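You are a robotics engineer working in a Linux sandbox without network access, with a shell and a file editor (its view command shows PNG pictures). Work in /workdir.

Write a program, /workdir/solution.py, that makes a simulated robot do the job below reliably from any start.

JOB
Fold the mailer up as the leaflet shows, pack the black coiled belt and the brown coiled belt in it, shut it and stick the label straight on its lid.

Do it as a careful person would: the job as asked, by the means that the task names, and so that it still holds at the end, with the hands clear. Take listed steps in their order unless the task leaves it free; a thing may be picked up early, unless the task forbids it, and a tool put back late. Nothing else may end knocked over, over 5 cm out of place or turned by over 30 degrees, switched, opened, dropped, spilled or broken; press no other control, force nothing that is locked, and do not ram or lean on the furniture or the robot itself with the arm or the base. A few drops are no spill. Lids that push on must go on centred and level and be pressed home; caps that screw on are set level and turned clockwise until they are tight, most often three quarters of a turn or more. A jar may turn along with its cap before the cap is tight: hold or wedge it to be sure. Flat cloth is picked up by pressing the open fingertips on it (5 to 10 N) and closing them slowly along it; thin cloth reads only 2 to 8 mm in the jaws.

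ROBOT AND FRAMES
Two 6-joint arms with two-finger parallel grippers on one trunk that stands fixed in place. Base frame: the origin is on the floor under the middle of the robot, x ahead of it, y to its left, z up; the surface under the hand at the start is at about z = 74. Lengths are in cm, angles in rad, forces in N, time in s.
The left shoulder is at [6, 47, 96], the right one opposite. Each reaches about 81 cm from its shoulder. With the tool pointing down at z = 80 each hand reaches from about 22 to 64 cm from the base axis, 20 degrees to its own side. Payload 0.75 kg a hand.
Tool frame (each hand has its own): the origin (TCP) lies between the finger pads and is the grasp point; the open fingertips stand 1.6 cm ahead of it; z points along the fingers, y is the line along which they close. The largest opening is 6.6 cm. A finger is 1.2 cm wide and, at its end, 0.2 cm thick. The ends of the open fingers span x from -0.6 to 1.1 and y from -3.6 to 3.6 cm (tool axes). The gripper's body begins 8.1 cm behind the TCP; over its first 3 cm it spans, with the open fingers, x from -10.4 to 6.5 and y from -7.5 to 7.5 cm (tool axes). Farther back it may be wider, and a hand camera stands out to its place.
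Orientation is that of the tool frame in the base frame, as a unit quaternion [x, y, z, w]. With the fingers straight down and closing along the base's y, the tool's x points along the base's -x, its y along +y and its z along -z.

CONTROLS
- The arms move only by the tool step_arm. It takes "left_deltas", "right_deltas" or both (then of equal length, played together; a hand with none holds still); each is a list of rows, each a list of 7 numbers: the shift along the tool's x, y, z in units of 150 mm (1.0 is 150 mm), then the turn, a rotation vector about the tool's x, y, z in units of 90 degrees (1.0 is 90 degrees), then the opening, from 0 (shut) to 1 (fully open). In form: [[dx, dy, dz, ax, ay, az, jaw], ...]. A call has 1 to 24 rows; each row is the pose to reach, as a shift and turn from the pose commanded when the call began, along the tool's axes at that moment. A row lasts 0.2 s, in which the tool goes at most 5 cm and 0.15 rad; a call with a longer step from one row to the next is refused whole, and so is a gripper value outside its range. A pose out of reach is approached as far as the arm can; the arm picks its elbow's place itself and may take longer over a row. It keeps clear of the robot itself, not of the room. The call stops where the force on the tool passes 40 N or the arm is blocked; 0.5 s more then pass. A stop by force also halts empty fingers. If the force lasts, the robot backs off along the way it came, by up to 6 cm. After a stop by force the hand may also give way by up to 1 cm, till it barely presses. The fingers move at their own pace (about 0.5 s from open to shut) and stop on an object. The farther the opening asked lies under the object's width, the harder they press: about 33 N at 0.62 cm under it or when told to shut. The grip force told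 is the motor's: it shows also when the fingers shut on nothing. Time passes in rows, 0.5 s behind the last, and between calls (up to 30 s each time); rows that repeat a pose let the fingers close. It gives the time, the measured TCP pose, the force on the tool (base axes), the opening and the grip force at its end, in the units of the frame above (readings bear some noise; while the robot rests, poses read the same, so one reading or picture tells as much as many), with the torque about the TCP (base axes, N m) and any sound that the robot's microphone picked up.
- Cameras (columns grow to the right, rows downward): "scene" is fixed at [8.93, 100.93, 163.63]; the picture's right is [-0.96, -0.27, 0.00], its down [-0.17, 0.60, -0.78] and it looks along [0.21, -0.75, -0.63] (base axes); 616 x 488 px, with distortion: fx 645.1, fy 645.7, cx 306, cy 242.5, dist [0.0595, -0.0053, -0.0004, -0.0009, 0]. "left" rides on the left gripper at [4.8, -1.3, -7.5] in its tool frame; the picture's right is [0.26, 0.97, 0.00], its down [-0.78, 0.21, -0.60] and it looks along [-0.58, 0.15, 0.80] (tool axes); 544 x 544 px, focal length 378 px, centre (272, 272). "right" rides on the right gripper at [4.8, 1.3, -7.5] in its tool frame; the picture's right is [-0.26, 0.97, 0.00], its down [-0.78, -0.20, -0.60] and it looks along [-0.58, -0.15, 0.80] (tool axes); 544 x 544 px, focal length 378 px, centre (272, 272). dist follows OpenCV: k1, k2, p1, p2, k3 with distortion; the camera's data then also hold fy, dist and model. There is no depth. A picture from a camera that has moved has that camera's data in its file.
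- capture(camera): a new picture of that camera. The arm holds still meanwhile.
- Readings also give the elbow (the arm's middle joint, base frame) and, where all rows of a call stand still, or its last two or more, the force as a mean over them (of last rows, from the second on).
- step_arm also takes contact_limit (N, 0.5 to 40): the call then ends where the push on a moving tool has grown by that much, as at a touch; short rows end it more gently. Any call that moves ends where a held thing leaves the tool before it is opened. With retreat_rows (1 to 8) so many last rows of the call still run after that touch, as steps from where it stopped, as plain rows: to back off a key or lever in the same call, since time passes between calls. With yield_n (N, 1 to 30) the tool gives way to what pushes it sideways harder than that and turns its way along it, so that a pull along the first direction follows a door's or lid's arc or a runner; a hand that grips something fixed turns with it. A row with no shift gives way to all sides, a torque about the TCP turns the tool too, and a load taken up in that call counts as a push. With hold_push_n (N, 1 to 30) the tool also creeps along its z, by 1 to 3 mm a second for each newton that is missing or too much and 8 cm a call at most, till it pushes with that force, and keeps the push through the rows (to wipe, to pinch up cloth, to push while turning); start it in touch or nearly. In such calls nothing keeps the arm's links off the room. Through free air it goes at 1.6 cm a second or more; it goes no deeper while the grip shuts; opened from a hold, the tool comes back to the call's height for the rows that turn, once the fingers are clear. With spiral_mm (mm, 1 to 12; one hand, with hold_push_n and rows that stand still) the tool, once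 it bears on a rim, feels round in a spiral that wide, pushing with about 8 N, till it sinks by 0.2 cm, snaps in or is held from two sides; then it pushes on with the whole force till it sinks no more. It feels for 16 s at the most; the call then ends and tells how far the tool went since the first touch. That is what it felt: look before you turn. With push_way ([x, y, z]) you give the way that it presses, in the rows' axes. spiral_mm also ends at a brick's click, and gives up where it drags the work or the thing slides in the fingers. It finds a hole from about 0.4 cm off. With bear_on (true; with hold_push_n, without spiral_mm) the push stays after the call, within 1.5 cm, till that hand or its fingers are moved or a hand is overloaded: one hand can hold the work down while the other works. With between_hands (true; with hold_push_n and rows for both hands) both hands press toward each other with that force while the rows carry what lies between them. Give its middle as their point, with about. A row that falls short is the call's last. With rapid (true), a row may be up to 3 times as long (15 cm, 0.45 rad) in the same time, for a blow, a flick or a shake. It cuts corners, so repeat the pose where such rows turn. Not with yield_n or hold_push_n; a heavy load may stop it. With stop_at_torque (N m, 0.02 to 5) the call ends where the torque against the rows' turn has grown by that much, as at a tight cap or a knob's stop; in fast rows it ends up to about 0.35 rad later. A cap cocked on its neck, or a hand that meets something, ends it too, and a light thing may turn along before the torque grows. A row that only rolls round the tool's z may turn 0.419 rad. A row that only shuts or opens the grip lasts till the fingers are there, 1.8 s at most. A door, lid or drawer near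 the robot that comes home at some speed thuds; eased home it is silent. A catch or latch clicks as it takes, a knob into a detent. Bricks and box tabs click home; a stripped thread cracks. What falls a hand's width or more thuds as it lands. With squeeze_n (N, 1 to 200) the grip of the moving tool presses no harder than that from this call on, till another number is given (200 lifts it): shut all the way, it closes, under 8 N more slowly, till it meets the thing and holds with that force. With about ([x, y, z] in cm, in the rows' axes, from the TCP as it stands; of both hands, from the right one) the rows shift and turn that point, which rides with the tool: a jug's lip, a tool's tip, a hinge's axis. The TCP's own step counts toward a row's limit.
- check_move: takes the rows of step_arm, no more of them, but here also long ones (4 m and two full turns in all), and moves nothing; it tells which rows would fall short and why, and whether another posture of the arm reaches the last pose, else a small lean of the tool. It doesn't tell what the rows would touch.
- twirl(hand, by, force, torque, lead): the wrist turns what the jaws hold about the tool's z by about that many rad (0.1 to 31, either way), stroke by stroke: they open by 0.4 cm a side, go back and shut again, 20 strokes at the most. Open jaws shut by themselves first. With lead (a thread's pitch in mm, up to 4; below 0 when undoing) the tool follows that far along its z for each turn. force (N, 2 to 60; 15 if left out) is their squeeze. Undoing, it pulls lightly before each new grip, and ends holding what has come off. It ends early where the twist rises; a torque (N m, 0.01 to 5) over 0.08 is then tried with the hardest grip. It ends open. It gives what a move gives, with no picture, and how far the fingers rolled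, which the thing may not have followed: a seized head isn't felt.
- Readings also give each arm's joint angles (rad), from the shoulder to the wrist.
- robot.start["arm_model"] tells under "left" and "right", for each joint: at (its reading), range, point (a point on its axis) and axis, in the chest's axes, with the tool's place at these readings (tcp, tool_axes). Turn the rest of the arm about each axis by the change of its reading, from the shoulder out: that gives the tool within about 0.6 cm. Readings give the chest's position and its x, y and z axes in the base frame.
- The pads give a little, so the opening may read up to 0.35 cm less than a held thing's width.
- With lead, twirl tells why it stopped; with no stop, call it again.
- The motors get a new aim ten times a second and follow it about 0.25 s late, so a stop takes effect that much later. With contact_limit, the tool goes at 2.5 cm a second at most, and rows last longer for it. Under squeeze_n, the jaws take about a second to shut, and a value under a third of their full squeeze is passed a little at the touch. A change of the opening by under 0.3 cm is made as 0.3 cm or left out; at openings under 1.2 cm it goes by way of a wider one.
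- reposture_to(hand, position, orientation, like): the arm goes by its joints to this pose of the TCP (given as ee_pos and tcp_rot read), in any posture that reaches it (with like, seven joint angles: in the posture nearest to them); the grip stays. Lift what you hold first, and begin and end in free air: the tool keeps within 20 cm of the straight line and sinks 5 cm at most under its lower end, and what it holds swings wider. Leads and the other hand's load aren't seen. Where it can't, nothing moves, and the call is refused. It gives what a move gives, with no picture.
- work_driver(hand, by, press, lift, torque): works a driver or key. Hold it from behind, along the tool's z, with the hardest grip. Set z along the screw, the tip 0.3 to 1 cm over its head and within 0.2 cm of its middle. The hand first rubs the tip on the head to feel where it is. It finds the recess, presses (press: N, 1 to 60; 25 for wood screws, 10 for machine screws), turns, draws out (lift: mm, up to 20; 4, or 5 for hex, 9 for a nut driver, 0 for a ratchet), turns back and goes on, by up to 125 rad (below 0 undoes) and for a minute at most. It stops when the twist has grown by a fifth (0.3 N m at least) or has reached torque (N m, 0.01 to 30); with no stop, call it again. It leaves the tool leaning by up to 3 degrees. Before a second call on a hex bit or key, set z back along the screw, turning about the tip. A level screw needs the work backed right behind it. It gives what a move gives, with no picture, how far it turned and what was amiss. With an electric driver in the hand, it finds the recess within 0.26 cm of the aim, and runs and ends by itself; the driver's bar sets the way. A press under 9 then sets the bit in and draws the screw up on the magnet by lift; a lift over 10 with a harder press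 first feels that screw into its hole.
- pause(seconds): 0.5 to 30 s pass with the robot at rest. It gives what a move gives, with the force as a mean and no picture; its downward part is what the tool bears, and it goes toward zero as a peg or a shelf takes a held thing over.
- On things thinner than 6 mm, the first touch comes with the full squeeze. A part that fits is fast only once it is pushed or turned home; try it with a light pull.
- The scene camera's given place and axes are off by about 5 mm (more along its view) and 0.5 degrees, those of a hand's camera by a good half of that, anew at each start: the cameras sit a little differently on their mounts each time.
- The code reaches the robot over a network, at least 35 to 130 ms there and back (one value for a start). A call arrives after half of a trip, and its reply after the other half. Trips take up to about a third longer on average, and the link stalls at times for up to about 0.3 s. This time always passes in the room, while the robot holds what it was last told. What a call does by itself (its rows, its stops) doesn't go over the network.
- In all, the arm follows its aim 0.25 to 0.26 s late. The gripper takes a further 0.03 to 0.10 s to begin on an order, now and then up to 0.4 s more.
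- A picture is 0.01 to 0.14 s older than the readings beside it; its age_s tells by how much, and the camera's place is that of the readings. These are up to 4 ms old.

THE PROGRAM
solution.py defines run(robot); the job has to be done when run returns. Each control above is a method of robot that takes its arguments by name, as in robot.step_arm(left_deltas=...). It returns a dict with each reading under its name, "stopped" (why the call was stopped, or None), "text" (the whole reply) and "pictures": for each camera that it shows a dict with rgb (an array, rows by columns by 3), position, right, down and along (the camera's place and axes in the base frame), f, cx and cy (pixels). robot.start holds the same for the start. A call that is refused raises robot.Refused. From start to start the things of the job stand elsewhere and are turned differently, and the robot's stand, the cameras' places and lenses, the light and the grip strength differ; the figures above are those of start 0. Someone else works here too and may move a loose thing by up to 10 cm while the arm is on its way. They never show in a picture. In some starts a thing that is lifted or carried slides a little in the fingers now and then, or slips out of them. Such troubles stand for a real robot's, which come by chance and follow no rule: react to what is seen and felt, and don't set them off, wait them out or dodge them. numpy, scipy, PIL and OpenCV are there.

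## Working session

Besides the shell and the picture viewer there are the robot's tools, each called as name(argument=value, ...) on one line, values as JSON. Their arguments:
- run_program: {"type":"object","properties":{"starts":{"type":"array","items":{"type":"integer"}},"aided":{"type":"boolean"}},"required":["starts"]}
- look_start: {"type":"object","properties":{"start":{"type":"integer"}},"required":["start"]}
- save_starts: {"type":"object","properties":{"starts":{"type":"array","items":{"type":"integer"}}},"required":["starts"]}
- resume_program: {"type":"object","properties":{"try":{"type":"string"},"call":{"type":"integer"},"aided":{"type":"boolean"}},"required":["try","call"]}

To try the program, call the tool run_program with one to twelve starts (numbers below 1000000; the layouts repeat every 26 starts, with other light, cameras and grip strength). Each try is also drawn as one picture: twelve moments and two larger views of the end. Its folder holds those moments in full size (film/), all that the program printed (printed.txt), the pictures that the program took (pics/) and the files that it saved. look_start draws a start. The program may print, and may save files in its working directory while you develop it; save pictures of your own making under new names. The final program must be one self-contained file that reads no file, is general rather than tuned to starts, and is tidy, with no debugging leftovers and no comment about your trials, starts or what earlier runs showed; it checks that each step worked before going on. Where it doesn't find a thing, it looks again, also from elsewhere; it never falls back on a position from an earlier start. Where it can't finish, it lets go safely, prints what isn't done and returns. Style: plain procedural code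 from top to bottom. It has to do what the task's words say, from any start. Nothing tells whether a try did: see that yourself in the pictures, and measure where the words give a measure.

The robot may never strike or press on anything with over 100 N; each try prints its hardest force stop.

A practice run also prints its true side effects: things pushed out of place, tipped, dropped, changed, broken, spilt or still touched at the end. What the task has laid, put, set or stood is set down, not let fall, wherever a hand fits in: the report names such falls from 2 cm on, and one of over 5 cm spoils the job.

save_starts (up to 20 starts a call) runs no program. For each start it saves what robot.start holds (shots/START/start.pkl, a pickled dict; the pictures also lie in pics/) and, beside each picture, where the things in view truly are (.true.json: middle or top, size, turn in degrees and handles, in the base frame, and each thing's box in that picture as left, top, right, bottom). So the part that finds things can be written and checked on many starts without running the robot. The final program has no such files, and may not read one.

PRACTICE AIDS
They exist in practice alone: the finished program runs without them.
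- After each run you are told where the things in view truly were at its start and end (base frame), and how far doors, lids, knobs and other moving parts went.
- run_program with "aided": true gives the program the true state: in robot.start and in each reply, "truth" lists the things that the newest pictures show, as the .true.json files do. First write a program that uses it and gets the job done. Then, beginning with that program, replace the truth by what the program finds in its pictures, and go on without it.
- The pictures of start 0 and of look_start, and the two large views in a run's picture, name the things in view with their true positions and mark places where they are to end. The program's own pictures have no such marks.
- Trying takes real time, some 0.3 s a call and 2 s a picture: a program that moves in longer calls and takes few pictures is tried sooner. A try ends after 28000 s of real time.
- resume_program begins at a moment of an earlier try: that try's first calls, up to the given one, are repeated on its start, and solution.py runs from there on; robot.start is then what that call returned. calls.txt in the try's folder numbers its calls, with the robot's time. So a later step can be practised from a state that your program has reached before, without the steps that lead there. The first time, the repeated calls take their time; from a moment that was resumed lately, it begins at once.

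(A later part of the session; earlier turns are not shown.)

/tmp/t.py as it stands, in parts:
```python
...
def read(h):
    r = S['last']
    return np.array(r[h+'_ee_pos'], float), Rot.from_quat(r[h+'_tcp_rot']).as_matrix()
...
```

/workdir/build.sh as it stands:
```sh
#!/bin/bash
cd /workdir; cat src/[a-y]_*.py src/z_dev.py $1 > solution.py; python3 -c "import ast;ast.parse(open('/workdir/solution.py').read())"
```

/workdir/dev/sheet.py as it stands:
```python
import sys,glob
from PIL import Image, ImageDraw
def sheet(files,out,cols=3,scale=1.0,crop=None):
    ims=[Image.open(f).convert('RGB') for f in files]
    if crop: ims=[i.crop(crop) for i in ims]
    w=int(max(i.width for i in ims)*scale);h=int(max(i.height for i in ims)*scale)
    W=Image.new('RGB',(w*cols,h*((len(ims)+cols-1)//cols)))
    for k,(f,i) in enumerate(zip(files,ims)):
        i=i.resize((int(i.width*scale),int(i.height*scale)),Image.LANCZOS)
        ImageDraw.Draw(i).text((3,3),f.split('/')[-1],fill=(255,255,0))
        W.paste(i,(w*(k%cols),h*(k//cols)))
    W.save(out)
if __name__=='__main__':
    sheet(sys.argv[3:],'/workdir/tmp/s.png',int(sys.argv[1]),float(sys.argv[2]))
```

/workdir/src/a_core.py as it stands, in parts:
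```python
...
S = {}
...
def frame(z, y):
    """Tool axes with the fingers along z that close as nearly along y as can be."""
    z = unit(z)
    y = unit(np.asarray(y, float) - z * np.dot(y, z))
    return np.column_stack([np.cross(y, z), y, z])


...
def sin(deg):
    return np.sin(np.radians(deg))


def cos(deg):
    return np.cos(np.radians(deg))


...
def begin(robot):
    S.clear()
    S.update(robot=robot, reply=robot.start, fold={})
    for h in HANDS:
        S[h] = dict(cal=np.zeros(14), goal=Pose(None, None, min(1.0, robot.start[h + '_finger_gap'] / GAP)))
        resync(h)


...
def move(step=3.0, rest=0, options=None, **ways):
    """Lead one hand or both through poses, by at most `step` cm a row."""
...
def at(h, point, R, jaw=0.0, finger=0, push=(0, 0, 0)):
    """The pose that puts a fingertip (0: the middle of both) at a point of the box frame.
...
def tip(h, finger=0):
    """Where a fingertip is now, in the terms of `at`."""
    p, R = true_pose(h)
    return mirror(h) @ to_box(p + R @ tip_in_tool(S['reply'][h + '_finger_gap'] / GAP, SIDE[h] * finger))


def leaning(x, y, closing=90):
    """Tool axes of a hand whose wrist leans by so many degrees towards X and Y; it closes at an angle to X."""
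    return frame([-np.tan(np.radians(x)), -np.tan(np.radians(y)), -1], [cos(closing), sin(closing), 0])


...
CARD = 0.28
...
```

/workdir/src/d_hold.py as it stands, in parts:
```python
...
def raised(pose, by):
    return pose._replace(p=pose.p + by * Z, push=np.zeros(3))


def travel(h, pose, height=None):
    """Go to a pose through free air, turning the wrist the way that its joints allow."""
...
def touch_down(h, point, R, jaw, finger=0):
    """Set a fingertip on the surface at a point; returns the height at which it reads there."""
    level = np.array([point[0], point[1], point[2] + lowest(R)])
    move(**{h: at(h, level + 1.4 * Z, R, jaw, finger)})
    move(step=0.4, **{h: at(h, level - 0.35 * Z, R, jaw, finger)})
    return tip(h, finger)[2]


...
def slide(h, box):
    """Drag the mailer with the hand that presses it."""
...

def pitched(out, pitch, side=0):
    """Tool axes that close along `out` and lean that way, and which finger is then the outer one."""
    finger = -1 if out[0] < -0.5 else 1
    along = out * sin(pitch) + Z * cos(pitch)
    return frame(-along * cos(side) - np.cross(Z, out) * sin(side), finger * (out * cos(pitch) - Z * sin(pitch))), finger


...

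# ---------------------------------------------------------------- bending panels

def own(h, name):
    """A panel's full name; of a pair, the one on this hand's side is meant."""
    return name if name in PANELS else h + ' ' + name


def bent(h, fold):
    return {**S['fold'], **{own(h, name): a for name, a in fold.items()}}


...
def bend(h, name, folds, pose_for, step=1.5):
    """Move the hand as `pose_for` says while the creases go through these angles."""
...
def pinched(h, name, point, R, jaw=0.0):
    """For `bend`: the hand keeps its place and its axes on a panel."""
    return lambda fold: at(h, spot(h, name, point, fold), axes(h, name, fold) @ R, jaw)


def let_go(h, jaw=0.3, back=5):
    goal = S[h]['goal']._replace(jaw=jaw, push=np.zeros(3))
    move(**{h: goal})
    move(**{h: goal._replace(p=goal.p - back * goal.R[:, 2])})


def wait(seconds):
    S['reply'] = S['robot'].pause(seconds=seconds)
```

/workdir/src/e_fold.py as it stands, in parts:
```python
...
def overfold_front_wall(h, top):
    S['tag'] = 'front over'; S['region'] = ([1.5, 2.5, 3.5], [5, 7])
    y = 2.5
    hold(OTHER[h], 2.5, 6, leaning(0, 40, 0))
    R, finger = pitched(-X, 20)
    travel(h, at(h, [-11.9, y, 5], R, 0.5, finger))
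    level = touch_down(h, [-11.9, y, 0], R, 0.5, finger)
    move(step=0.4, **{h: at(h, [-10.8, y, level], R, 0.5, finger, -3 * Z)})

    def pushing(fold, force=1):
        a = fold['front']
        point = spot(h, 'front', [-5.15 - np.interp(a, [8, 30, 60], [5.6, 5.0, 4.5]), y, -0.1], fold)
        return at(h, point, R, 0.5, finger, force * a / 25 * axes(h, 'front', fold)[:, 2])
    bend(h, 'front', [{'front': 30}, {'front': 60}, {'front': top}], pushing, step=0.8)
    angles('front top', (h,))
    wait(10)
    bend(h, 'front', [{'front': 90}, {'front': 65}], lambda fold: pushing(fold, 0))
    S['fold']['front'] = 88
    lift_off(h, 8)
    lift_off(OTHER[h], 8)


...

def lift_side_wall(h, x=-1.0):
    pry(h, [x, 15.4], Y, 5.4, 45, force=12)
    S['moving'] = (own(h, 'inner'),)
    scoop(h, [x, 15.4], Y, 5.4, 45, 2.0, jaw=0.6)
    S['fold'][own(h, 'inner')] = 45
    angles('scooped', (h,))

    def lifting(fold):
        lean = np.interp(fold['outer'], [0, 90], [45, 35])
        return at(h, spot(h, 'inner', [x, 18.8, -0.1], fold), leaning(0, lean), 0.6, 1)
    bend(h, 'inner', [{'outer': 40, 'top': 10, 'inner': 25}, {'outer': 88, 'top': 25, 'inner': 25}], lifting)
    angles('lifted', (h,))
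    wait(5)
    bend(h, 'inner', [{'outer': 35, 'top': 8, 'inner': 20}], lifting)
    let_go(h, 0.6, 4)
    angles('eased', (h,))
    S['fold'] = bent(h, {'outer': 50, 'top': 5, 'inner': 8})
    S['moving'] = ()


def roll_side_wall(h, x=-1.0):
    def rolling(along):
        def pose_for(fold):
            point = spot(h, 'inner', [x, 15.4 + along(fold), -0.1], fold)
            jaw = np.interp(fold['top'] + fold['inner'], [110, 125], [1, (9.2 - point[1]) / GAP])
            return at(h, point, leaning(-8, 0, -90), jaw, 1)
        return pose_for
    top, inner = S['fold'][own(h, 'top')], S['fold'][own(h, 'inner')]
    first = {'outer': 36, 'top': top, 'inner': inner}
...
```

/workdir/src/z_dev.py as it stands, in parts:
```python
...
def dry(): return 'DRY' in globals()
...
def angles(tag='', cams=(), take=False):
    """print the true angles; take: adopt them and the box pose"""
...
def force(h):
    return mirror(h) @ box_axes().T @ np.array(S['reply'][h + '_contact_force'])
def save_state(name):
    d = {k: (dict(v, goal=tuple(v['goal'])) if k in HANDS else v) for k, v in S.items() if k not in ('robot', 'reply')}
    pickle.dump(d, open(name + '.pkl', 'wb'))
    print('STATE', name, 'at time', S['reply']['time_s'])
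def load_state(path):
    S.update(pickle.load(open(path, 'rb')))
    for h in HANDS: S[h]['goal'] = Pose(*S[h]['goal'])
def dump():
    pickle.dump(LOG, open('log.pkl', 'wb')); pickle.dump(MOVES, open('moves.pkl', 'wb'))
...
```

```bash
cd /workdir && ls runs/057_start20/pics | grep png | tr '\n' ' '; python3 - <<'EOF'
import pickle,numpy as np
np.set_printoptions(precision=2,suppress=True,linewidth=170)
G={}; exec(open('/workdir/src/a_core.py').read(),G)
M=pickle.load(open('/workdir/runs/057_start20/moves.pkl','rb')); st=pickle.load(open('/workdir/runs/057_start20/s3.pkl','rb')); G['S']['box']=st['box']
for m in M:
    r=m['right']
    if r['tag']!='lift': continue
    g=r['goal']; p,R=r['true']; f=lambda p,R: G['to_box'](p+R@G['tip_in_tool'](g[2],-1))
    print('goal',f(g[0],g[1]),'true',f(p,R),'F',np.array(r['F']),'jaw',g[2])
EOF
```

```text
294_scene.png 300_scene.png 304_right.png 313_right.png 318_scene.png 319_right.png 333_right.png 336_right.png 341_right.png 343_scene.png 347_right.png 349_right.png 351_right.png 353_right.png 355_right.png 357_right.png 361_right.png 362_scene.png 363_right.png goal [ -1.  -21.5   8. ] true [ -1.1  -21.57   8.06] F [-3.9 -4.1 -1.7] jaw 0.7
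goal [ -1.   -21.5    1.44] true [ -1.06 -21.46   1.55] F [0.1 0.6 1.3] jaw 0.7
goal [ -1.   -21.5   -0.31] true [ -1.1  -21.53   0.07] F [-0.9 -3.4  9.1] jaw 0.7
goal [ -1.   -20.7    0.06] true [ -0.99 -20.43   0.36] F [ -3.5 -12.6   0.4] jaw 0.7
goal [ -1.   -20.28   1.28] true [ -0.71 -20.1    1.31] F [-0.6 -9.3 -4. ] jaw 0.7
goal [ -1.   -20.     2.11] true [ -0.67 -19.85   2.11] F [ 1.1 -7.2 -3. ] jaw 0.7
goal [ -1.   -19.57   2.87] true [ -0.66 -19.59   2.79] F [-0.4 -8.6 -1.1] jaw 0.7
goal [ -1.   -19.02   3.56] true [ -0.67 -19.25   3.52] F [ -4.8 -13.    3.4] jaw 0.7
goal [ -1.   -21.45   5.14] true [ -1.16 -21.53   5.15] F [ 6.6  7.4 -2.5] jaw 0.7
goal [ -1.  -21.6   5. ] true [ -1.18 -21.64   4.95] F [ 5.4  3.6 -4.4] jaw 0.6
goal [ -1.  -21.6   1.6] true [ -1.11 -21.5    1.57] F [-3.5 -3.6  2.9] jaw 0.6
goal [ -1.   -21.6   -0.15] true [ -1.   -21.45   0.28] F [-5.5 -5.8  9.3] jaw 0.6
goal [ -1.   -17.8    2.54] true [ -1.39 -17.54   2.47] F [-0.3  0.3 -4.2] jaw 0.6
goal [-1.   -6.4   9.12] true [-1.   -6.47  9.26] F [-5.9 -8.1  0.6] jaw 0.6
goal [ -1.   -15.91   6.91] true [ -1.01 -15.87   6.83] F [ 6.8  5.6 -3.1] jaw 0.6
goal [ -1.   -15.91   6.91] true [ -1.02 -15.86   6.83] F [ 6.3  5.6 -3.2] jaw 0.6
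goal [ -1.   -18.54   9.92] true [ -1.13 -18.5    9.95] F [ 5.1  4.7 -3.5] jaw 0.6
```

```bash
cd /workdir && python3 dev/sheet.py 3 0.9 runs/057_start20/pics/{319_right,333_right,343_scene}.png
```

```text
(no output)
```

View /workdir/tmp/s.png

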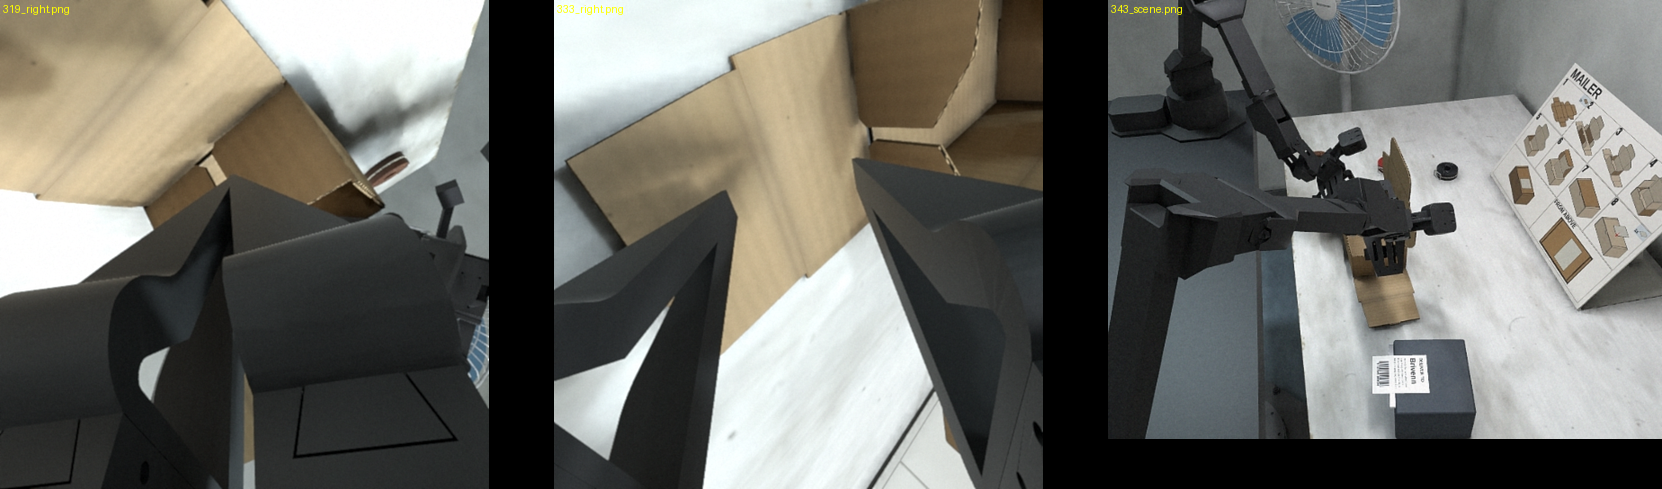

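```bash
cd /workdir && cp -r src tmp/src_v1 && python3 - <<'EOF'
s=open('src/d_hold.py').read()
i=s.index("def pitched("); j=s.index("# ---------------------------------------------------------------- bending panels")
s=s[:i]+'''def pitched(out, pitch, finger, side=0):
    """Tool axes that close along `out` and lean that way, with the given finger as the outer one."""
    along = out * sin(pitch) + Z * cos(pitch)
    return frame(-along * cos(side) - np.cross(Z, out) * sin(side), finger * (out * cos(pitch) - Z * sin(pitch)))


def pry(h, foot, out, reach, finger, force=12, side=0, depth=2.8):
    """Lift a flat panel by the friction of a pad that presses on its edge, till it stands against the pad.

    `foot` lies under the crease, and the edge lies `reach` from it along `out`.
    """
    foot, R = np.array([*foot, 0.0]), pitched(out, 9, finger)
    travel(h, at(h, foot + (reach + 0.8) * out + 8 * Z, R, 0.7, finger))
    level = touch_down(h, foot + (reach + 0.8) * out, R, 0.7, finger)

    def radial(a):
        return cos(a) * out + sin(a) * Z

    def on_arc(a, r, push):
        return at(h, foot + level * Z + r * radial(a), R, 0.7, finger, push)

    def radius():
        d = tip(h, finger) - foot - level * Z
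        return np.hypot(d[2], d @ out)
    move(step=0.3, **{h: [on_arc(0, reach - 0.1, -f * out - 10 * Z) for f in (force / 2, force)]})
    edge = radius()
    print('   pry in', round(edge - reach, 2), tip(h, finger), end=' ')
    for a in (12, 22, 32, 42):
        move(step=0.5, **{h: on_arc(a, edge - 0.1, 3 * Z - force * radial(a))})
        print(round(radius() - edge, 2), end=' ')
        if radius() < edge - 0.9 and not dry():
            print('slipped')
            return False
    way = []
    for u in np.linspace(0, 1, 6)[1:]:
        a = 42 + 39 * u
        point = foot + CARD / 2 * (Z + out) + reach * radial(a) - (0.3 + u * u * (depth - 0.3)) * radial(81)
        way.append(at(h, point, pitched(out, 9, finger, side * u * u), 0.7, finger, -max(0, 1 - 2 * u) * force * out))
    move(step=0.6, **{h: way})
    print()
    return True


'''+s[j:]
open('src/d_hold.py','w').write(s)
s=open('src/e_fold.py').read()
i=s.index("def lift_side_wall("); j=s.index("def roll_side_wall(")
s=s[:i]+'''def lift_side_wall(h, x=-2.2):
    S['moving'] = (own(h, 'inner'),)
    pry(h, [x, 15.4], Y, 5.4, -1, side=8)
    S['fold'][own(h, 'inner')] = 81
    angles('pried', (h,))
    grip = pinched(h, 'inner', [x, 18.0, CARD / 2], frame([sin(8), -cos(8), 0], Z))
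    move(step=1.2, rest=1, **{h: grip({})})
    angles('pinched %.2f' % S['reply'][h + '_finger_gap'], (h,))
    bend(h, 'inner', [{'outer': 40, 'top': 25, 'inner': 25}, {'outer': 91, 'top': 12, 'inner': 5}], grip, step=1)
    angles('lifted', (h,)); print(force(h))
    wait(6)
    bend(h, 'inner', [{'outer': 52, 'top': 12, 'inner': 20}], grip)
    let_go(h, 0.5, 4)
    S['fold'] = bent(h, {'outer': 50, 'top': 5, 'inner': 25})
    angles('eased', (h, 'scene'), take=True)
    S['moving'] = ()


'''+s[j:]
s=s.replace("R, finger = pitched(-X, 20)","R, finger = pitched(-X, 20, -1), -1")
open('src/e_fold.py','w').write(s)
EOF
cat > dev/e14.py <<'EOF'
def run(robot):
    begin(robot)
    load_state('/workdir/runs/057_start20/s3.pkl'); h='right'
    S['tag']='slide';slide('left',np.array([39,5,0.0])); angles('slid',('scene',),take=True)
    S['tag']='lift'; lift_side_wall(h); save_state('s4')
    S['tag']='roll'; roll_side_wall(h); angles('side',('scene',h),take=True); save_state('s5')
    dump()
EOF
./build.sh dev/e14.py && python3 dev/dry.py runs/057_start20/s3.pkl | grep -v "left left" | cut -c1-170; grep -n " 498\.[0-9] s" runs/057_start20/calls.txt
```

```text
  !! BOX lift right right wing 0.4 tool point [-2.6  -6.76 -7.4 ] tcp [-1.98 -8.15  7.1 ]
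  !! OBST lift right feeder 0.2 tool point [-1.73  7.6  -7.4 ] tcp [ 36.49 -14.78  75.68]
  !! HANDS lift right 0.6 at tool point [-1.73 -7.6  -7.4 ]
  !! HANDS roll right 0.3 at tool point [-2.6  -7.6  -9.33]
  !! BOX roll right right outer 0.5 tool point [-0.88  1.79 -1.44] tcp [-1.54 -7.41  4.86] {'front': 89, 'back': 88, 'lid': -1, 'lfe': 89, 'lbe': 89, 'rfe': 82, 'rbe': 88
dry: calls 25 pics 0 time 55
263:263 498.0 s step_arm
264:264 498.1 s capture
265:265 498.3 s capture
```

```bash
cd /workdir && sed -i 's/return at(h, point, leaning(-8, 0, -90), jaw, 1)/return at(h, point, leaning(-8, 6, -90), jaw, 1)/' src/e_fold.py && cat > dev/e14.py <<'EOF'
def run(robot):
    begin(robot)
    load_state('/workdir/runs/057_start20/s3.pkl'); h='right'
    S['tag']='slide'; move(right=at(h,[-3,24,14],leaning(-10,30,35)))
    slide('left',np.array([39,8,0.0])); angles('slid',('scene',),take=True)
    S['tag']='lift'; lift_side_wall(h); save_state('s4')
    S['tag']='roll'; roll_side_wall(h); angles('side',('scene',h),take=True); save_state('s5')
    dump()
EOF
./build.sh dev/e14.py && python3 dev/dry.py runs/057_start20/s3.pkl | grep -v "left left" | cut -c1-170
```

```text
  !! SLACK lift right -0.11 [36.28  0.51 84.69] [ 1.1   1.24  0.21 -0.28  1.89 -2.13]
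  !! HANDS lift right 0.6 at tool point [-1.73 -7.6  -7.4 ]
  !! BOX roll right right top 0.1 tool point [ 1.2   0.   -1.44] tcp [-1.54 -8.48  4.59]
dry: calls 26 pics 0 time 55
```

```bash
cd /workdir && sed -i "s/{'outer': 91, 'top': 12, 'inner': 5}/{'outer': 91, 'top': 5, 'inner': -4}/" src/e_fold.py && sed -i 's/\[39,8,0.0\]/[39,7,0.0]/' dev/e14.py && ./build.sh dev/e14.py && python3 dev/dry.py runs/057_start20/s3.pkl | grep -v "left left" | cut -c1-170
```

```text
  !! BOX roll right right top 0.1 tool point [ 1.2   0.   -1.44] tcp [-1.54 -8.48  4.59]
dry: calls 26 pics 0 time 54
```

resume_program(try="057_start20", call=265, aided=true)

```text
start 20: the program ran to its end; ended at 556 s after 42 calls; force stops 0; side effects: pk box left side is still touched; pk box left inner is still touched; picture: runs/058_start20/film.png
truly, at the start (base frame, cm): mailer middle [33.8, 1.6, 74.1], turned -84.0 degrees; coiled belt middle [61.7, 25.5, 74.9], turned -159.0 degrees; mailer inside top [34.2, 1.7, 74.3], turned -84.0 degrees; coiled belt middle [31.9, 36.9, 74.9], turned 130.0 degrees; label middle [37.5, -29.2, 81.5], turned -101.0 degrees; mailer left inner wall middle [32.0, 19.8, 74.1], turned to -0.0 degrees (shut 90.0, open 0.0); mailer left wall top middle [32.3, 16.6, 74.1], turned to -0.0 degrees (shut 90.0, open 0.0); mailer left back ear middle [40.7, 13.1, 74.1], turned to 0.0 degrees (shut 90.0, open 0.0); mailer left outer wall middle [32.6, 13.4, 74.1], turned to -0.0 degrees (shut 90.0, open 0.0); coiled belt middle [48.4, 30.8, 74.9], turned -130.0 degrees; mailer left lid wing middle [48.8, 13.0, 74.1], turned to 0.0 degrees (shut 90.0, open 0.0); mailer right front ear middle [26.9, -9.9, 74.1], turned to -0.0 degrees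 (shut 90.0, open 0.0); mailer left front ear middle [24.8, 11.5, 74.1], turned to -0.0 degrees (shut 90.0, open 0.0); mailer right outer wall middle [35.0, -10.1, 74.1], turned to -0.0 degrees (shut 90.0, open 0.0); mailer right wall top middle [35.3, -13.4, 74.1], turned to -0.0 degrees (shut 90.0, open 0.0); mailer front wall middle [25.8, 0.8, 74.1], turned to 0.0 degrees (shut 90.0, open 0.0)
truly, at the end (base frame, cm): mailer middle [39.4, 7.5, 74.1], turned -89.0 degrees; coiled belt middle [61.7, 25.5, 74.9], turned -159.0 degrees; mailer inside top [39.8, 7.6, 74.3], turned -89.0 degrees; label middle [37.5, -29.2, 81.5], turned -101.0 degrees; mailer left wall top middle [39.3, 16.0, 80.1], turned to 82.0 degrees (shut 90.0, open 0.0); mailer left inner wall middle [39.3, 15.7, 77.3], turned to 98.4 degrees (shut 90.0, open 0.0); mailer left outer wall middle [39.3, 16.4, 77.1], turned to 90.2 degrees (shut 90.0, open 0.0); mailer left front ear middle [36.5, 16.0, 76.9], turned to 89.7 degrees (shut 90.0, open 0.0); mailer right front ear middle [36.6, -1.3, 76.9], turned to 81.9 degrees (shut 90.0, open 0.0); mailer right lid wing middle [45.0, -2.2, 85.1], turned to 0.1 degrees (shut 90.0, open 0.0); mailer left lid wing middle [44.7, 17.4, 85.1], turned to 1.4 degrees (shut 90.0, open 0.0); mailer right back ear middle [42.4, -1.0, 77.0], turned to 87.3 degrees (shut 90.0, open 0.0); mailer front wall middle [34.3, 7.5, 77.1], turned to 91.3 degrees (shut 90.0, open 0.0); mailer right outer wall middle [39.5, -4.3, 74.2], turned to 0.0 degrees (shut 90.0, open 0.0); mailer back wall middle [44.6, 7.6, 77.1], turned to 88.8 degrees (shut 90.0, open 0.0); mailer lid middle [44.9, 7.6, 85.0], turned to -1.3 degrees (shut 90.0, open 0.0)
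truly, parts that move: mailer left inner wall turns from 90 (shut) to 0 (open) degrees: -0 at the start, -0 to 98.5 on the way, 98.4 at the end; mailer left wall top turns from 90 (shut) to 0 (open) degrees: -0 at the start, -0 to 83 on the way, 82 at the end; mailer left back ear turns from 90 (shut) to 0 (open) degrees: 0 at the start, 0 to 89.6 on the way, 89.6 at the end; mailer left outer wall turns from 90 (shut) to 0 (open) degrees: -0 at the start, -0 to 90.4 on the way, 90.2 at the end; mailer left lid wing turns from 90 (shut) to 0 (open) degrees: 0 at the start, 0 to 1.4 on the way, 1.4 at the end; mailer right front ear turns from 90 (shut) to 0 (open) degrees: -0 at the start, -10.2 to 138.4 on the way, 81.9 at the end; mailer left front ear turns from 90 (shut) to 0 (open) degrees: -0 at the start, -0 to 90 on the way, 89.7 at the end; mailer right outer wall turns from 90 (shut) to 0 (open) degrees: -0 at the start, -0 to 3.2 on the way, 0 at the end
slid t=502 (-0.1 0.0 0.1 y0 t0) front=89 back=89 lid=-1 lfe=90 lbe=90 lw=1 lo=90 lt=83 li=98 rfe=82
   pry in 0.15 [-2.32 20.95  0.08] -0.12 -0.09 -0.03 0.01 
pried t=519 (1.4 1.2 0.1 y3 t0) front=89 back=89 lfe=90 lw=1 lo=90 lt=82 li=98 rfe=82 rbe=87 rt=2 ri=26
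pinched 0.00 t=521 (0.0 0.0 0.1 y0 t0) front=89 back=89 lfe=90 lw=1 lo=90 lt=82 li=98 rfe=82 rbe=87 ri=11
lifted t=524 (0.1 -0.0 0.1 y0 t0) front=89 back=89 lid=-1 lfe=90 lw=1 lo=90 lt=82 li=98 rfe=82 rbe=87
[-5.73  8.62 -0.1 ]
eased t=535 (0.1 -0.1 0.1 y0 t0) front=89 back=89 lid=-1 lfe=90 lw=1 lo=90 lt=82 li=98 rfe=82 rbe=87
STATE s4 at time 534.7
up t=541 (0.0 0.0 0.1 y0 t0) front=89 back=89 lfe=90 lw=1 lo=90 lt=82 li=98 rfe=82 rbe=87
over t=543 (0.0 0.0 0.1 y0 t0) front=89 back=89 lfe=90 lw=1 lo=90 lt=82 li=98 rfe=82 rbe=87
down t=545 (0.0 0.0 0.1 y0 t0) front=89 back=89 lfe=90 lw=1 lo=90 lt=82 li=98 rfe=83 rbe=87
squeezed t=547 0.0 -0.2 nan foot nan nan gap 0.17 32.7 tip [-0.93  8.52  3.13] F [-3.99  6.34  0.7 ]
eased t=549 0.0 -0.2 nan foot nan nan gap 0.23 14.2 tip [-0.94  8.53  3.13] F [-3.3   6.85 -0.4 ]
dragged t=552 0.0 -0.2 10.9 foot 21.30 1.25 gap 0.29 12.4 tip [-0.94  8.64  1.12] F [ 3.25 -3.15 15.2 ]
free t=555 0.0 nan nan foot nan nan gap 2.68 0.1 tip [-1.96  8.5   8.01] F [-0.08 -1.2  -3.4 ]
side t=555 (-0.1 -0.2 0.1 y0 t0) front=91 back=89 lid=-1 lfe=90 lw=1 lo=90 lt=82 li=98 rfe=82 rbe=87
STATE s5 at time 555.0
```

```bash
cd /workdir && cat > dev/tips.py <<'EOF'
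"""tips.py RUN hand tag finger [statefile]: goal and true fingertip (box frame) after each call"""
import pickle,sys,numpy as np
np.set_printoptions(precision=2,suppress=True,linewidth=170)
G={}; exec(open('/workdir/src/a_core.py').read(),G)
run,h,tag,fi=sys.argv[1:5]
M=pickle.load(open('/workdir/runs/%s/moves.pkl'%run,'rb')); L=pickle.load(open('/workdir/runs/%s/log.pkl'%run,'rb'))
G['S']['box']=[e['box'] for e in L if e['tag']==tag][0]
for m in M:
    r=m[h]
    if r['tag']!=tag: continue
    g=r['goal']; p,R=r['true']; f=lambda p,R: G['to_box'](p+R@G['tip_in_tool'](g[2],int(fi)))
    o=m[G['OTHER'][h]]
    print('goal',f(g[0],g[1]),'true',f(p,R),'F',np.array(r['F']),'jaw %.2f'%g[2],'other',G['to_box'](o['true'][0]),np.array(o['F']))
EOF
python3 dev/tips.py 058_start20 right lift 1 | head -12; ls runs/058_start20/pics | grep png | head -4;  python3 dev/sheet.py 2 1 $(ls runs/058_start20/pics/*right.png | head -2)
```

```text
goal [ -2.2 -21.6   8. ] true [ -2.31 -21.5    8.14] F [-4.3 -5.3  0.3] jaw 0.70 other [-0.13  8.35  5.46] [-1.9  6.8 10.3]
goal [ -2.2  -21.6    1.44] true [ -2.34 -21.45   1.54] F [0.3 1.2 2.4] jaw 0.70 other [-0.13  8.34  5.46] [-2.1  5.8  9.3]
goal [ -2.2  -21.6   -0.31] true [ -2.5  -21.59   0.05] F [-1.5 -2.2 10. ] jaw 0.70 other [-0.12  8.33  5.46] [0.4 4.6 9. ]
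goal [ -2.2  -20.7    0.05] true [ -2.32 -20.87   0.09] F [ -3.7 -12.8   0.6] jaw 0.70 other [-0.1   8.38  5.45] [-2.1  6.8 11.4]
goal [ -2.2  -20.73   1.19] true [ -2.26 -20.68   0.98] F [ -1.5 -12.1  -5. ] jaw 0.70 other [-0.02  8.49  5.44] [-2.8  7.4 11.6]
goal [ -2.2  -20.45   2.09] true [ -2.2  -20.46   1.95] F [ -2.1 -10.7  -2.6] jaw 0.70 other [0.   8.51 5.44] [-2.6  6.4 11.4]
goal [ -2.2  -20.02   2.94] true [ -2.18 -20.2    2.67] F [ -2.1 -11.1  -2.2] jaw 0.70 other [0.02 8.52 5.44] [-1.5  6.1 11.7]
goal [ -2.2  -19.45   3.7 ] true [ -2.19 -19.8    3.39] F [ -2.8 -11.3  -0.1] jaw 0.70 other [0.02 8.52 5.44] [-2.5  7.2 10.2]
goal [ -2.2  -15.95   2.71] true [  0.08 -19.18   2.81] F [ -2.3 -16.8  10. ] jaw 0.70 other [0.77 9.52 5.4 ] [-0.8 11.  13. ]
goal [ -2.2  -15.81   2.72] true [ -2.25 -15.9    2.66] F [ 4.2  6.4 -3.1] jaw 0.00 other [-0.13  8.4   5.41] [-2.3  5.   9.2]
goal [-2.2  -8.56  9.31] true [-2.15 -8.48  9.44] F [-5.6 -8.7 -0.1] jaw 0.00 other [-0.13  8.37  5.41] [-1.   3.8  8.4]
goal [ -2.2  -13.02   7.99] true [ -2.1  -13.15   7.96] F [ 6.   6.8 -1.8] jaw 0.00 other [-0.11  8.33  5.4 ] [-2.4  5.3  8. ]
322_right.png
325_scene.png
335_right.png
337_right.png
```

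View /workdir/tmp/s.png

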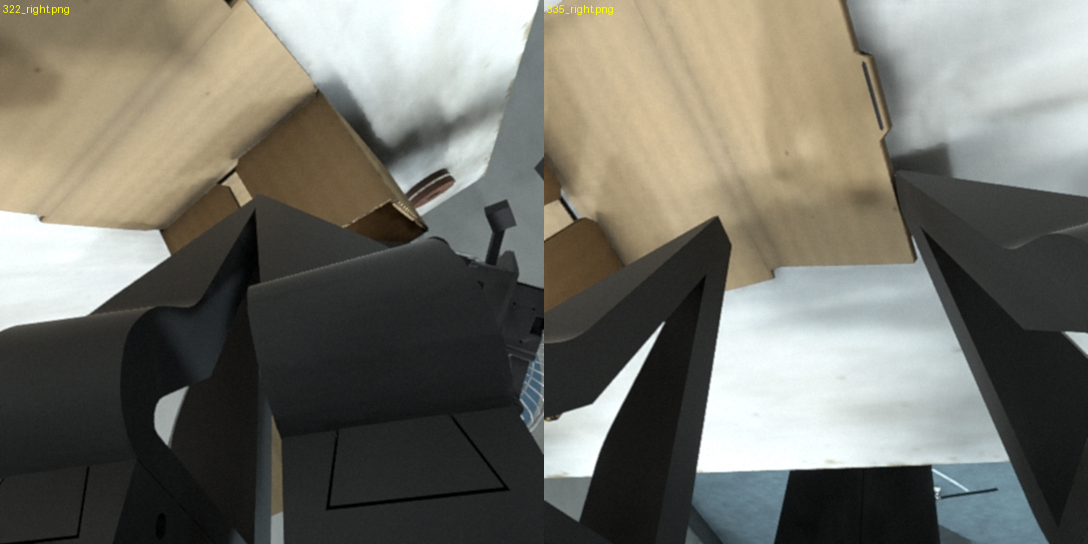

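```bash
cd /workdir && python3 - <<'EOF'
s=open('src/d_hold.py').read()
i=s.index("    for a in (12, 22, 32, 42):"); j=s.index("# ---------------------------------------------------------------- bending panels")
s=s[:i]+'''    for a in (12, 22, 32, 44, 56, 68, 80):
        move(step=0.5, **{h: on_arc(a, edge - 0.1, 4 * radial(a + 90) - force * np.interp(a, [32, 80], [1, 0.3]) * radial(a))})
        d = tip(h, finger) - foot - level * Z
        print('%.0f:%.2f' % (np.degrees(np.arctan2(d[2], d @ out)), radius() - edge), end=' ')
        if a < 50 and radius() < edge - 0.9 and not dry():
            print('slipped')
            return False
    point = foot + CARD / 2 * Z + 0.35 * out + (reach - depth) * radial(81)
    move(step=0.6, **{h: [at(h, point + (depth - 1) * radial(81), R, 0.7, finger), at(h, point, pitched(out, 9, finger, side), 0.7, finger)]})
    print()
    return True


'''+s[j:]
open('src/d_hold.py','w').write(s)
EOF
./build.sh dev/e14.py && python3 dev/dry.py runs/057_start20/s3.pkl | grep -v "left left" | cut -c1-170
```

```text
  !! BOX roll right right top 0.1 tool point [ 1.2   0.   -1.44] tcp [-1.54 -8.48  4.59]
dry: calls 29 pics 0 time 56
```

resume_program(try="057_start20", call=265, aided=true)

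```text
start 20: the program ran to its end; ended at 560 s after 45 calls; force stops 0; side effects: pk box left side is still touched; pk box left inner is still touched; picture: runs/059_start20/film.png
truly, at the start (base frame, cm): mailer middle [33.8, 1.6, 74.1], turned -84.0 degrees; coiled belt middle [61.7, 25.5, 74.9], turned -159.0 degrees; mailer inside top [34.2, 1.7, 74.3], turned -84.0 degrees; coiled belt middle [31.9, 36.9, 74.9], turned 130.0 degrees; label middle [37.5, -29.2, 81.5], turned -101.0 degrees; mailer left inner wall middle [32.0, 19.8, 74.1], turned to -0.0 degrees (shut 90.0, open 0.0); mailer left wall top middle [32.3, 16.6, 74.1], turned to -0.0 degrees (shut 90.0, open 0.0); mailer left back ear middle [40.7, 13.1, 74.1], turned to 0.0 degrees (shut 90.0, open 0.0); mailer left outer wall middle [32.6, 13.4, 74.1], turned to -0.0 degrees (shut 90.0, open 0.0); coiled belt middle [48.4, 30.8, 74.9], turned -130.0 degrees; mailer left lid wing middle [48.8, 13.0, 74.1], turned to 0.0 degrees (shut 90.0, open 0.0); mailer right front ear middle [26.9, -9.9, 74.1], turned to -0.0 degrees (shut 90.0, open 0.0); mailer left front ear middle [24.8, 11.5, 74.1], turned to -0.0 degrees (shut 90.0, open 0.0); mailer right outer wall middle [35.0, -10.1, 74.1], turned to -0.0 degrees (shut 90.0, open 0.0); mailer right wall top middle [35.3, -13.4, 74.1], turned to -0.0 degrees (shut 90.0, open 0.0); mailer front wall middle [25.8, 0.8, 74.1], turned to 0.0 degrees (shut 90.0, open 0.0)
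truly, at the end (base frame, cm): mailer middle [39.6, 7.7, 74.1], turned -89.0 degrees; coiled belt middle [61.7, 25.5, 74.9], turned -159.0 degrees; mailer inside top [40.0, 7.7, 74.3], turned -89.0 degrees; label middle [37.5, -29.2, 81.5], turned -101.0 degrees; mailer left wall top middle [39.5, 16.1, 80.1], turned to 82.6 degrees (shut 90.0, open 0.0); mailer left inner wall middle [39.5, 15.9, 77.3], turned to 97.8 degrees (shut 90.0, open 0.0); mailer left outer wall middle [39.5, 16.5, 77.1], turned to 90.2 degrees (shut 90.0, open 0.0); mailer left front ear middle [36.6, 16.1, 76.9], turned to 89.6 degrees (shut 90.0, open 0.0); mailer right front ear middle [36.9, -1.2, 76.9], turned to 81.9 degrees (shut 90.0, open 0.0); mailer right lid wing middle [45.3, -2.1, 85.1], turned to 0.1 degrees (shut 90.0, open 0.0); mailer left lid wing middle [44.9, 17.6, 85.1], turned to 1.4 degrees (shut 90.0, open 0.0); mailer right back ear middle [42.7, -0.9, 77.0], turned to 87.4 degrees (shut 90.0, open 0.0); mailer front wall middle [34.5, 7.6, 77.1], turned to 91.2 degrees (shut 90.0, open 0.0); mailer back wall middle [44.8, 7.8, 77.1], turned to 88.8 degrees (shut 90.0, open 0.0); mailer right outer wall middle [39.8, -4.1, 74.2], turned to 0.0 degrees (shut 90.0, open 0.0); mailer lid middle [45.1, 7.8, 85.0], turned to -1.3 degrees (shut 90.0, open 0.0)
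truly, parts that move: mailer left inner wall turns from 90 (shut) to 0 (open) degrees: -0 at the start, -0 to 97.8 on the way, 97.8 at the end; mailer left wall top turns from 90 (shut) to 0 (open) degrees: -0 at the start, -0 to 82.9 on the way, 82.6 at the end; mailer left back ear turns from 90 (shut) to 0 (open) degrees: 0 at the start, 0 to 0 on the way, 0 at the end; mailer left outer wall turns from 90 (shut) to 0 (open) degrees: -0 at the start, -0 to 90.4 on the way, 90.2 at the end; mailer left lid wing turns from 90 (shut) to 0 (open) degrees: 0 at the start, 0 to 1.4 on the way, 1.4 at the end; mailer right front ear turns from 90 (shut) to 0 (open) degrees: -0 at the start, -0 to 89.4 on the way, 81.9 at the end; mailer left front ear turns from 90 (shut) to 0 (open) degrees: -0 at the start, -0 to 90 on the way, 89.6 at the end; mailer right outer wall turns from 90 (shut) to 0 (open) degrees: -0 at the start, -0 to 1.8 on the way, 0 at the end
slid t=502 (-0.0 -0.0 0.1 y0 t0) front=89 back=89 lid=-1 lfe=90 lw=1 lo=90 lt=83 li=98 rfe=82
   pry in 0.1 [-2.29 20.9   0.11] 11:-0.12 22:-0.09 30:-0.05 45:0.05 58:0.12 73:0.18 85:0.29 
pried t=523 (0.3 0.2 0.2 y0 t0) front=89 lfe=90 lw=1 lo=90 lt=83 li=98 rfe=82 rbe=87 ri=99
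pinched 0.00 t=524 (0.3 0.2 0.1 y0 t0) front=89 back=89 lid=-1 lfe=90 lw=1 lo=90 lt=83 li=98 rfe=82 rbe=87 rt=5 ri=88
lifted t=528 (0.3 0.2 0.1 y0 t0) front=89 back=89 lid=-1 lfe=90 lw=1 lo=90 lt=83 li=98 rfe=82 rbe=87 ri=54
[-6.32  8.51  0.2 ]
eased t=539 (0.3 0.1 0.1 y0 t0) front=89 back=89 lid=-1 lfe=90 lw=1 lo=90 lt=83 li=98 rfe=82 rbe=87 ri=54
STATE s4 at time 539.2
up t=545 (0.0 0.0 0.1 y0 t0) front=89 back=89 lfe=90 lw=1 lo=90 lt=83 li=98 rfe=82 rbe=87 ri=54
over t=547 (0.0 0.0 0.1 y0 t0) front=89 back=89 lfe=90 lw=1 lo=90 lt=83 li=98 rfe=82 rbe=87
down t=549 (0.0 0.0 0.1 y0 t0) front=89 lfe=90 lw=1 lo=90 lt=83 li=98 rfe=83 rbe=87 ri=54
squeezed t=551 0.0 0.3 54.2 foot 18.88 5.03 gap 0.17 32.7 tip [-0.88  8.57  3.09] F [-4.72  8.13 -0.5 ]
eased t=553 -0.0 0.3 54.2 foot 18.88 5.03 gap 0.23 14.1 tip [-0.89  8.59  3.11] F [-5.52  8.12  0.4 ]
dragged t=556 0.0 0.3 54.2 foot 18.88 5.03 gap 0.29 12.6 tip [-0.92  8.66  1.02] F [ 3.36 -4.45 15.1 ]
free t=559 0.0 nan nan foot nan nan gap 2.66 0.0 tip [-1.82  8.38  8.11] F [ 0.5  -0.19 -3.5 ]
side t=559 (-0.1 -0.2 0.1 y0 t0) front=91 back=89 lid=-1 lfe=90 lw=1 lo=90 lt=83 li=98 rfe=82 rbe=87
STATE s5 at time 559.3
```

```bash
cd /workdir && python3 dev/tips.py 059_start20 right lift 1 | sed -n 4,14p | cut -c1-100;  python3 dev/sheet.py 2 1 $(ls runs/059_start20/pics/*right.png | sed -n 2,3p)
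```

```text
goal [ -2.2  -20.7    0.06] true [ -2.29 -20.82   0.12] F [ -3.3 -12.4   1.1] jaw 0.70 other [-0.06 
goal [ -2.2  -20.68   1.18] true [ -2.12 -20.6    1.11] F [ -1.3 -10.7  -3.8] jaw 0.70 other [0.09 8
goal [ -2.2  -20.41   2.08] true [ -2.09 -20.33   2.09] F [ -1.  -11.4  -1.5] jaw 0.70 other [0.1  8
goal [ -2.2  -19.98   2.92] true [ -2.11 -20.05   2.78] F [ -2.7 -12.2  -0.2] jaw 0.70 other [0.1  8
goal [ -2.2  -19.28   3.81] true [ -2.09 -19.26   3.99] F [ -2.1 -10.9   2.7] jaw 0.70 other [0.11 8
goal [ -2.2  -18.42   4.53] true [ -2.08 -18.3    4.85] F [ -6.5 -11.9   8. ] jaw 0.70 other [0.11 8
goal [ -2.2  -17.42   5.06] true [ -2.07 -17.05   5.49] F [ -5.2 -10.1   9.1] jaw 0.70 other [0.11 8
goal [ -2.2  -16.34   5.37] true [ -2.09 -15.93   5.82] F [-3.5 -7.8  5.7] jaw 0.70 other [0.11 8.63
goal [ -2.2  -16.16   2.71] true [ -2.05 -14.35   5.83] F [ 0.1  5.4 17.9] jaw 0.70 other [0.12 8.62
goal [ -2.2  -15.81   2.72] true [ -1.94 -15.66   3.65] F [3.3 2.6 0.1] jaw 0.00 other [0.11 8.59 5.
goal [-2.2  -8.56  9.31] true [-2.41 -8.4   9.47] F [-6.2 -8.6  0.2] jaw 0.00 other [0.1  8.56 5.44]
```

View /workdir/tmp/s.png

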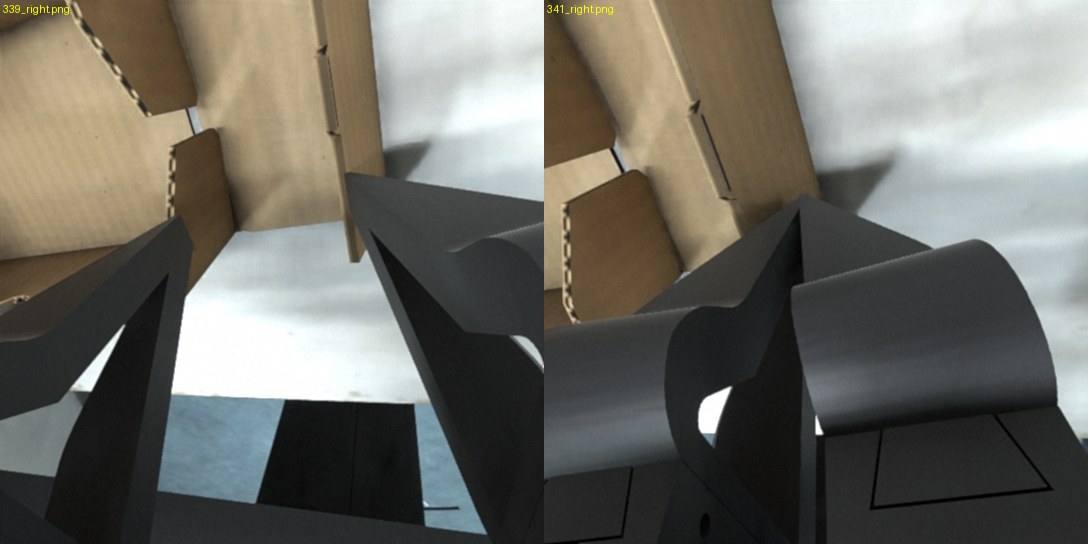

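```bash
cd /workdir && python3 - <<'EOF'
s=open('src/d_hold.py').read()
i=s.index("def pry("); j=s.index("# ---------------------------------------------------------------- bending panels")
s=s[:i]+'''def pry(h, foot, out, reach, finger, force=12):
    """Bend a flat panel up with a fingertip that presses on its edge, so that it stays half raised.

    `foot` lies under the crease, and the edge lies `reach` from it along `out`.
    """
    foot, R = np.array([*foot, 0.0]), pitched(out, 9, finger)
    travel(h, at(h, foot + (reach + 0.8) * out + 8 * Z, R, 0.7, finger))
    level = touch_down(h, foot + (reach + 0.8) * out, R, 0.7, finger)

    def radial(a):
        return cos(a) * out + sin(a) * Z

    def on_arc(a, r, push=(0, 0, 0)):
        return at(h, foot + level * Z + r * radial(a), R, 0.7, finger, push)

    def radius():
        d = tip(h, finger) - foot - level * Z
        return np.hypot(d[2], d @ out)
    move(step=0.3, **{h: [on_arc(0, reach - 0.1, -f * out - 10 * Z) for f in (force / 2, force)]})
    edge = radius()
    print('   pry in', round(edge - reach, 2), tip(h, finger), end=' ')
    for a in (12, 22, 32, 44, 56, 68, 78):
        push = 3 * radial(a + 90) - force * np.interp(a, [32, 80], [1, 0.5]) * radial(a)
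        move(step=0.5, **{h: on_arc(a, edge - 0.1, push)})
        d = tip(h, finger) - foot - level * Z
        print('%.0f:%.2f' % (np.degrees(np.arctan2(d[2], d @ out)), radius() - edge), end=' ')
        if radius() < edge - 0.7 and not dry():
            print('slipped')
            break
    print()
    wait(2)
    move(step=1, **{h: [on_arc(a, edge + 0.3), on_arc(a, edge + 1.3), on_arc(45, reach + 2.5)]})
    return a > 55


def scoop(h, foot, out, reach, finger, side, depth=2.8):
    """Come under a half raised panel with the outer finger and push it up till it stands against the pad."""
    foot, R = np.array([*foot, 0.0]), pitched(out, 9, finger, side)

    def under_edge(a, under):
        edge = foot + CARD / 2 * (Z + out) + reach * (cos(a) * out + sin(a) * Z)
        return edge - under * (cos(81) * out + sin(81) * Z)
    first = under_edge(20, 1.0) + 1.2 * out
    points = [first + 5 * Z, first, under_edge(20, 1.0), under_edge(40, 1.3), under_edge(60, 2.0), under_edge(81, depth)]
    move(**{h: [at(h, point, R, 0.7, finger) for point in points[:2]]})
    move(step=0.6, **{h: [at(h, point, R, 0.7, finger) for point in points[2:]]})


'''+s[j:]
open('src/d_hold.py','w').write(s)
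s=open('src/e_fold.py').read()
s=s.replace("""    pry(h, [x, 15.4], Y, 5.4, -1, side=8)
""","""    pry(h, [x, 15.4], Y, 5.4, -1)
    angles('rest', (h,))
    scoop(h, [x, 15.4], Y, 5.4, -1, 8)
""")
open('src/e_fold.py','w').write(s)
EOF
./build.sh dev/e14.py && python3 dev/dry.py runs/057_start20/s3.pkl | grep -v "left left" | cut -c1-170
```

```text
  !! BOX roll right right top 0.1 tool point [ 1.2   0.   -1.44] tcp [-1.54 -8.48  4.59]
dry: calls 31 pics 0 time 63
```

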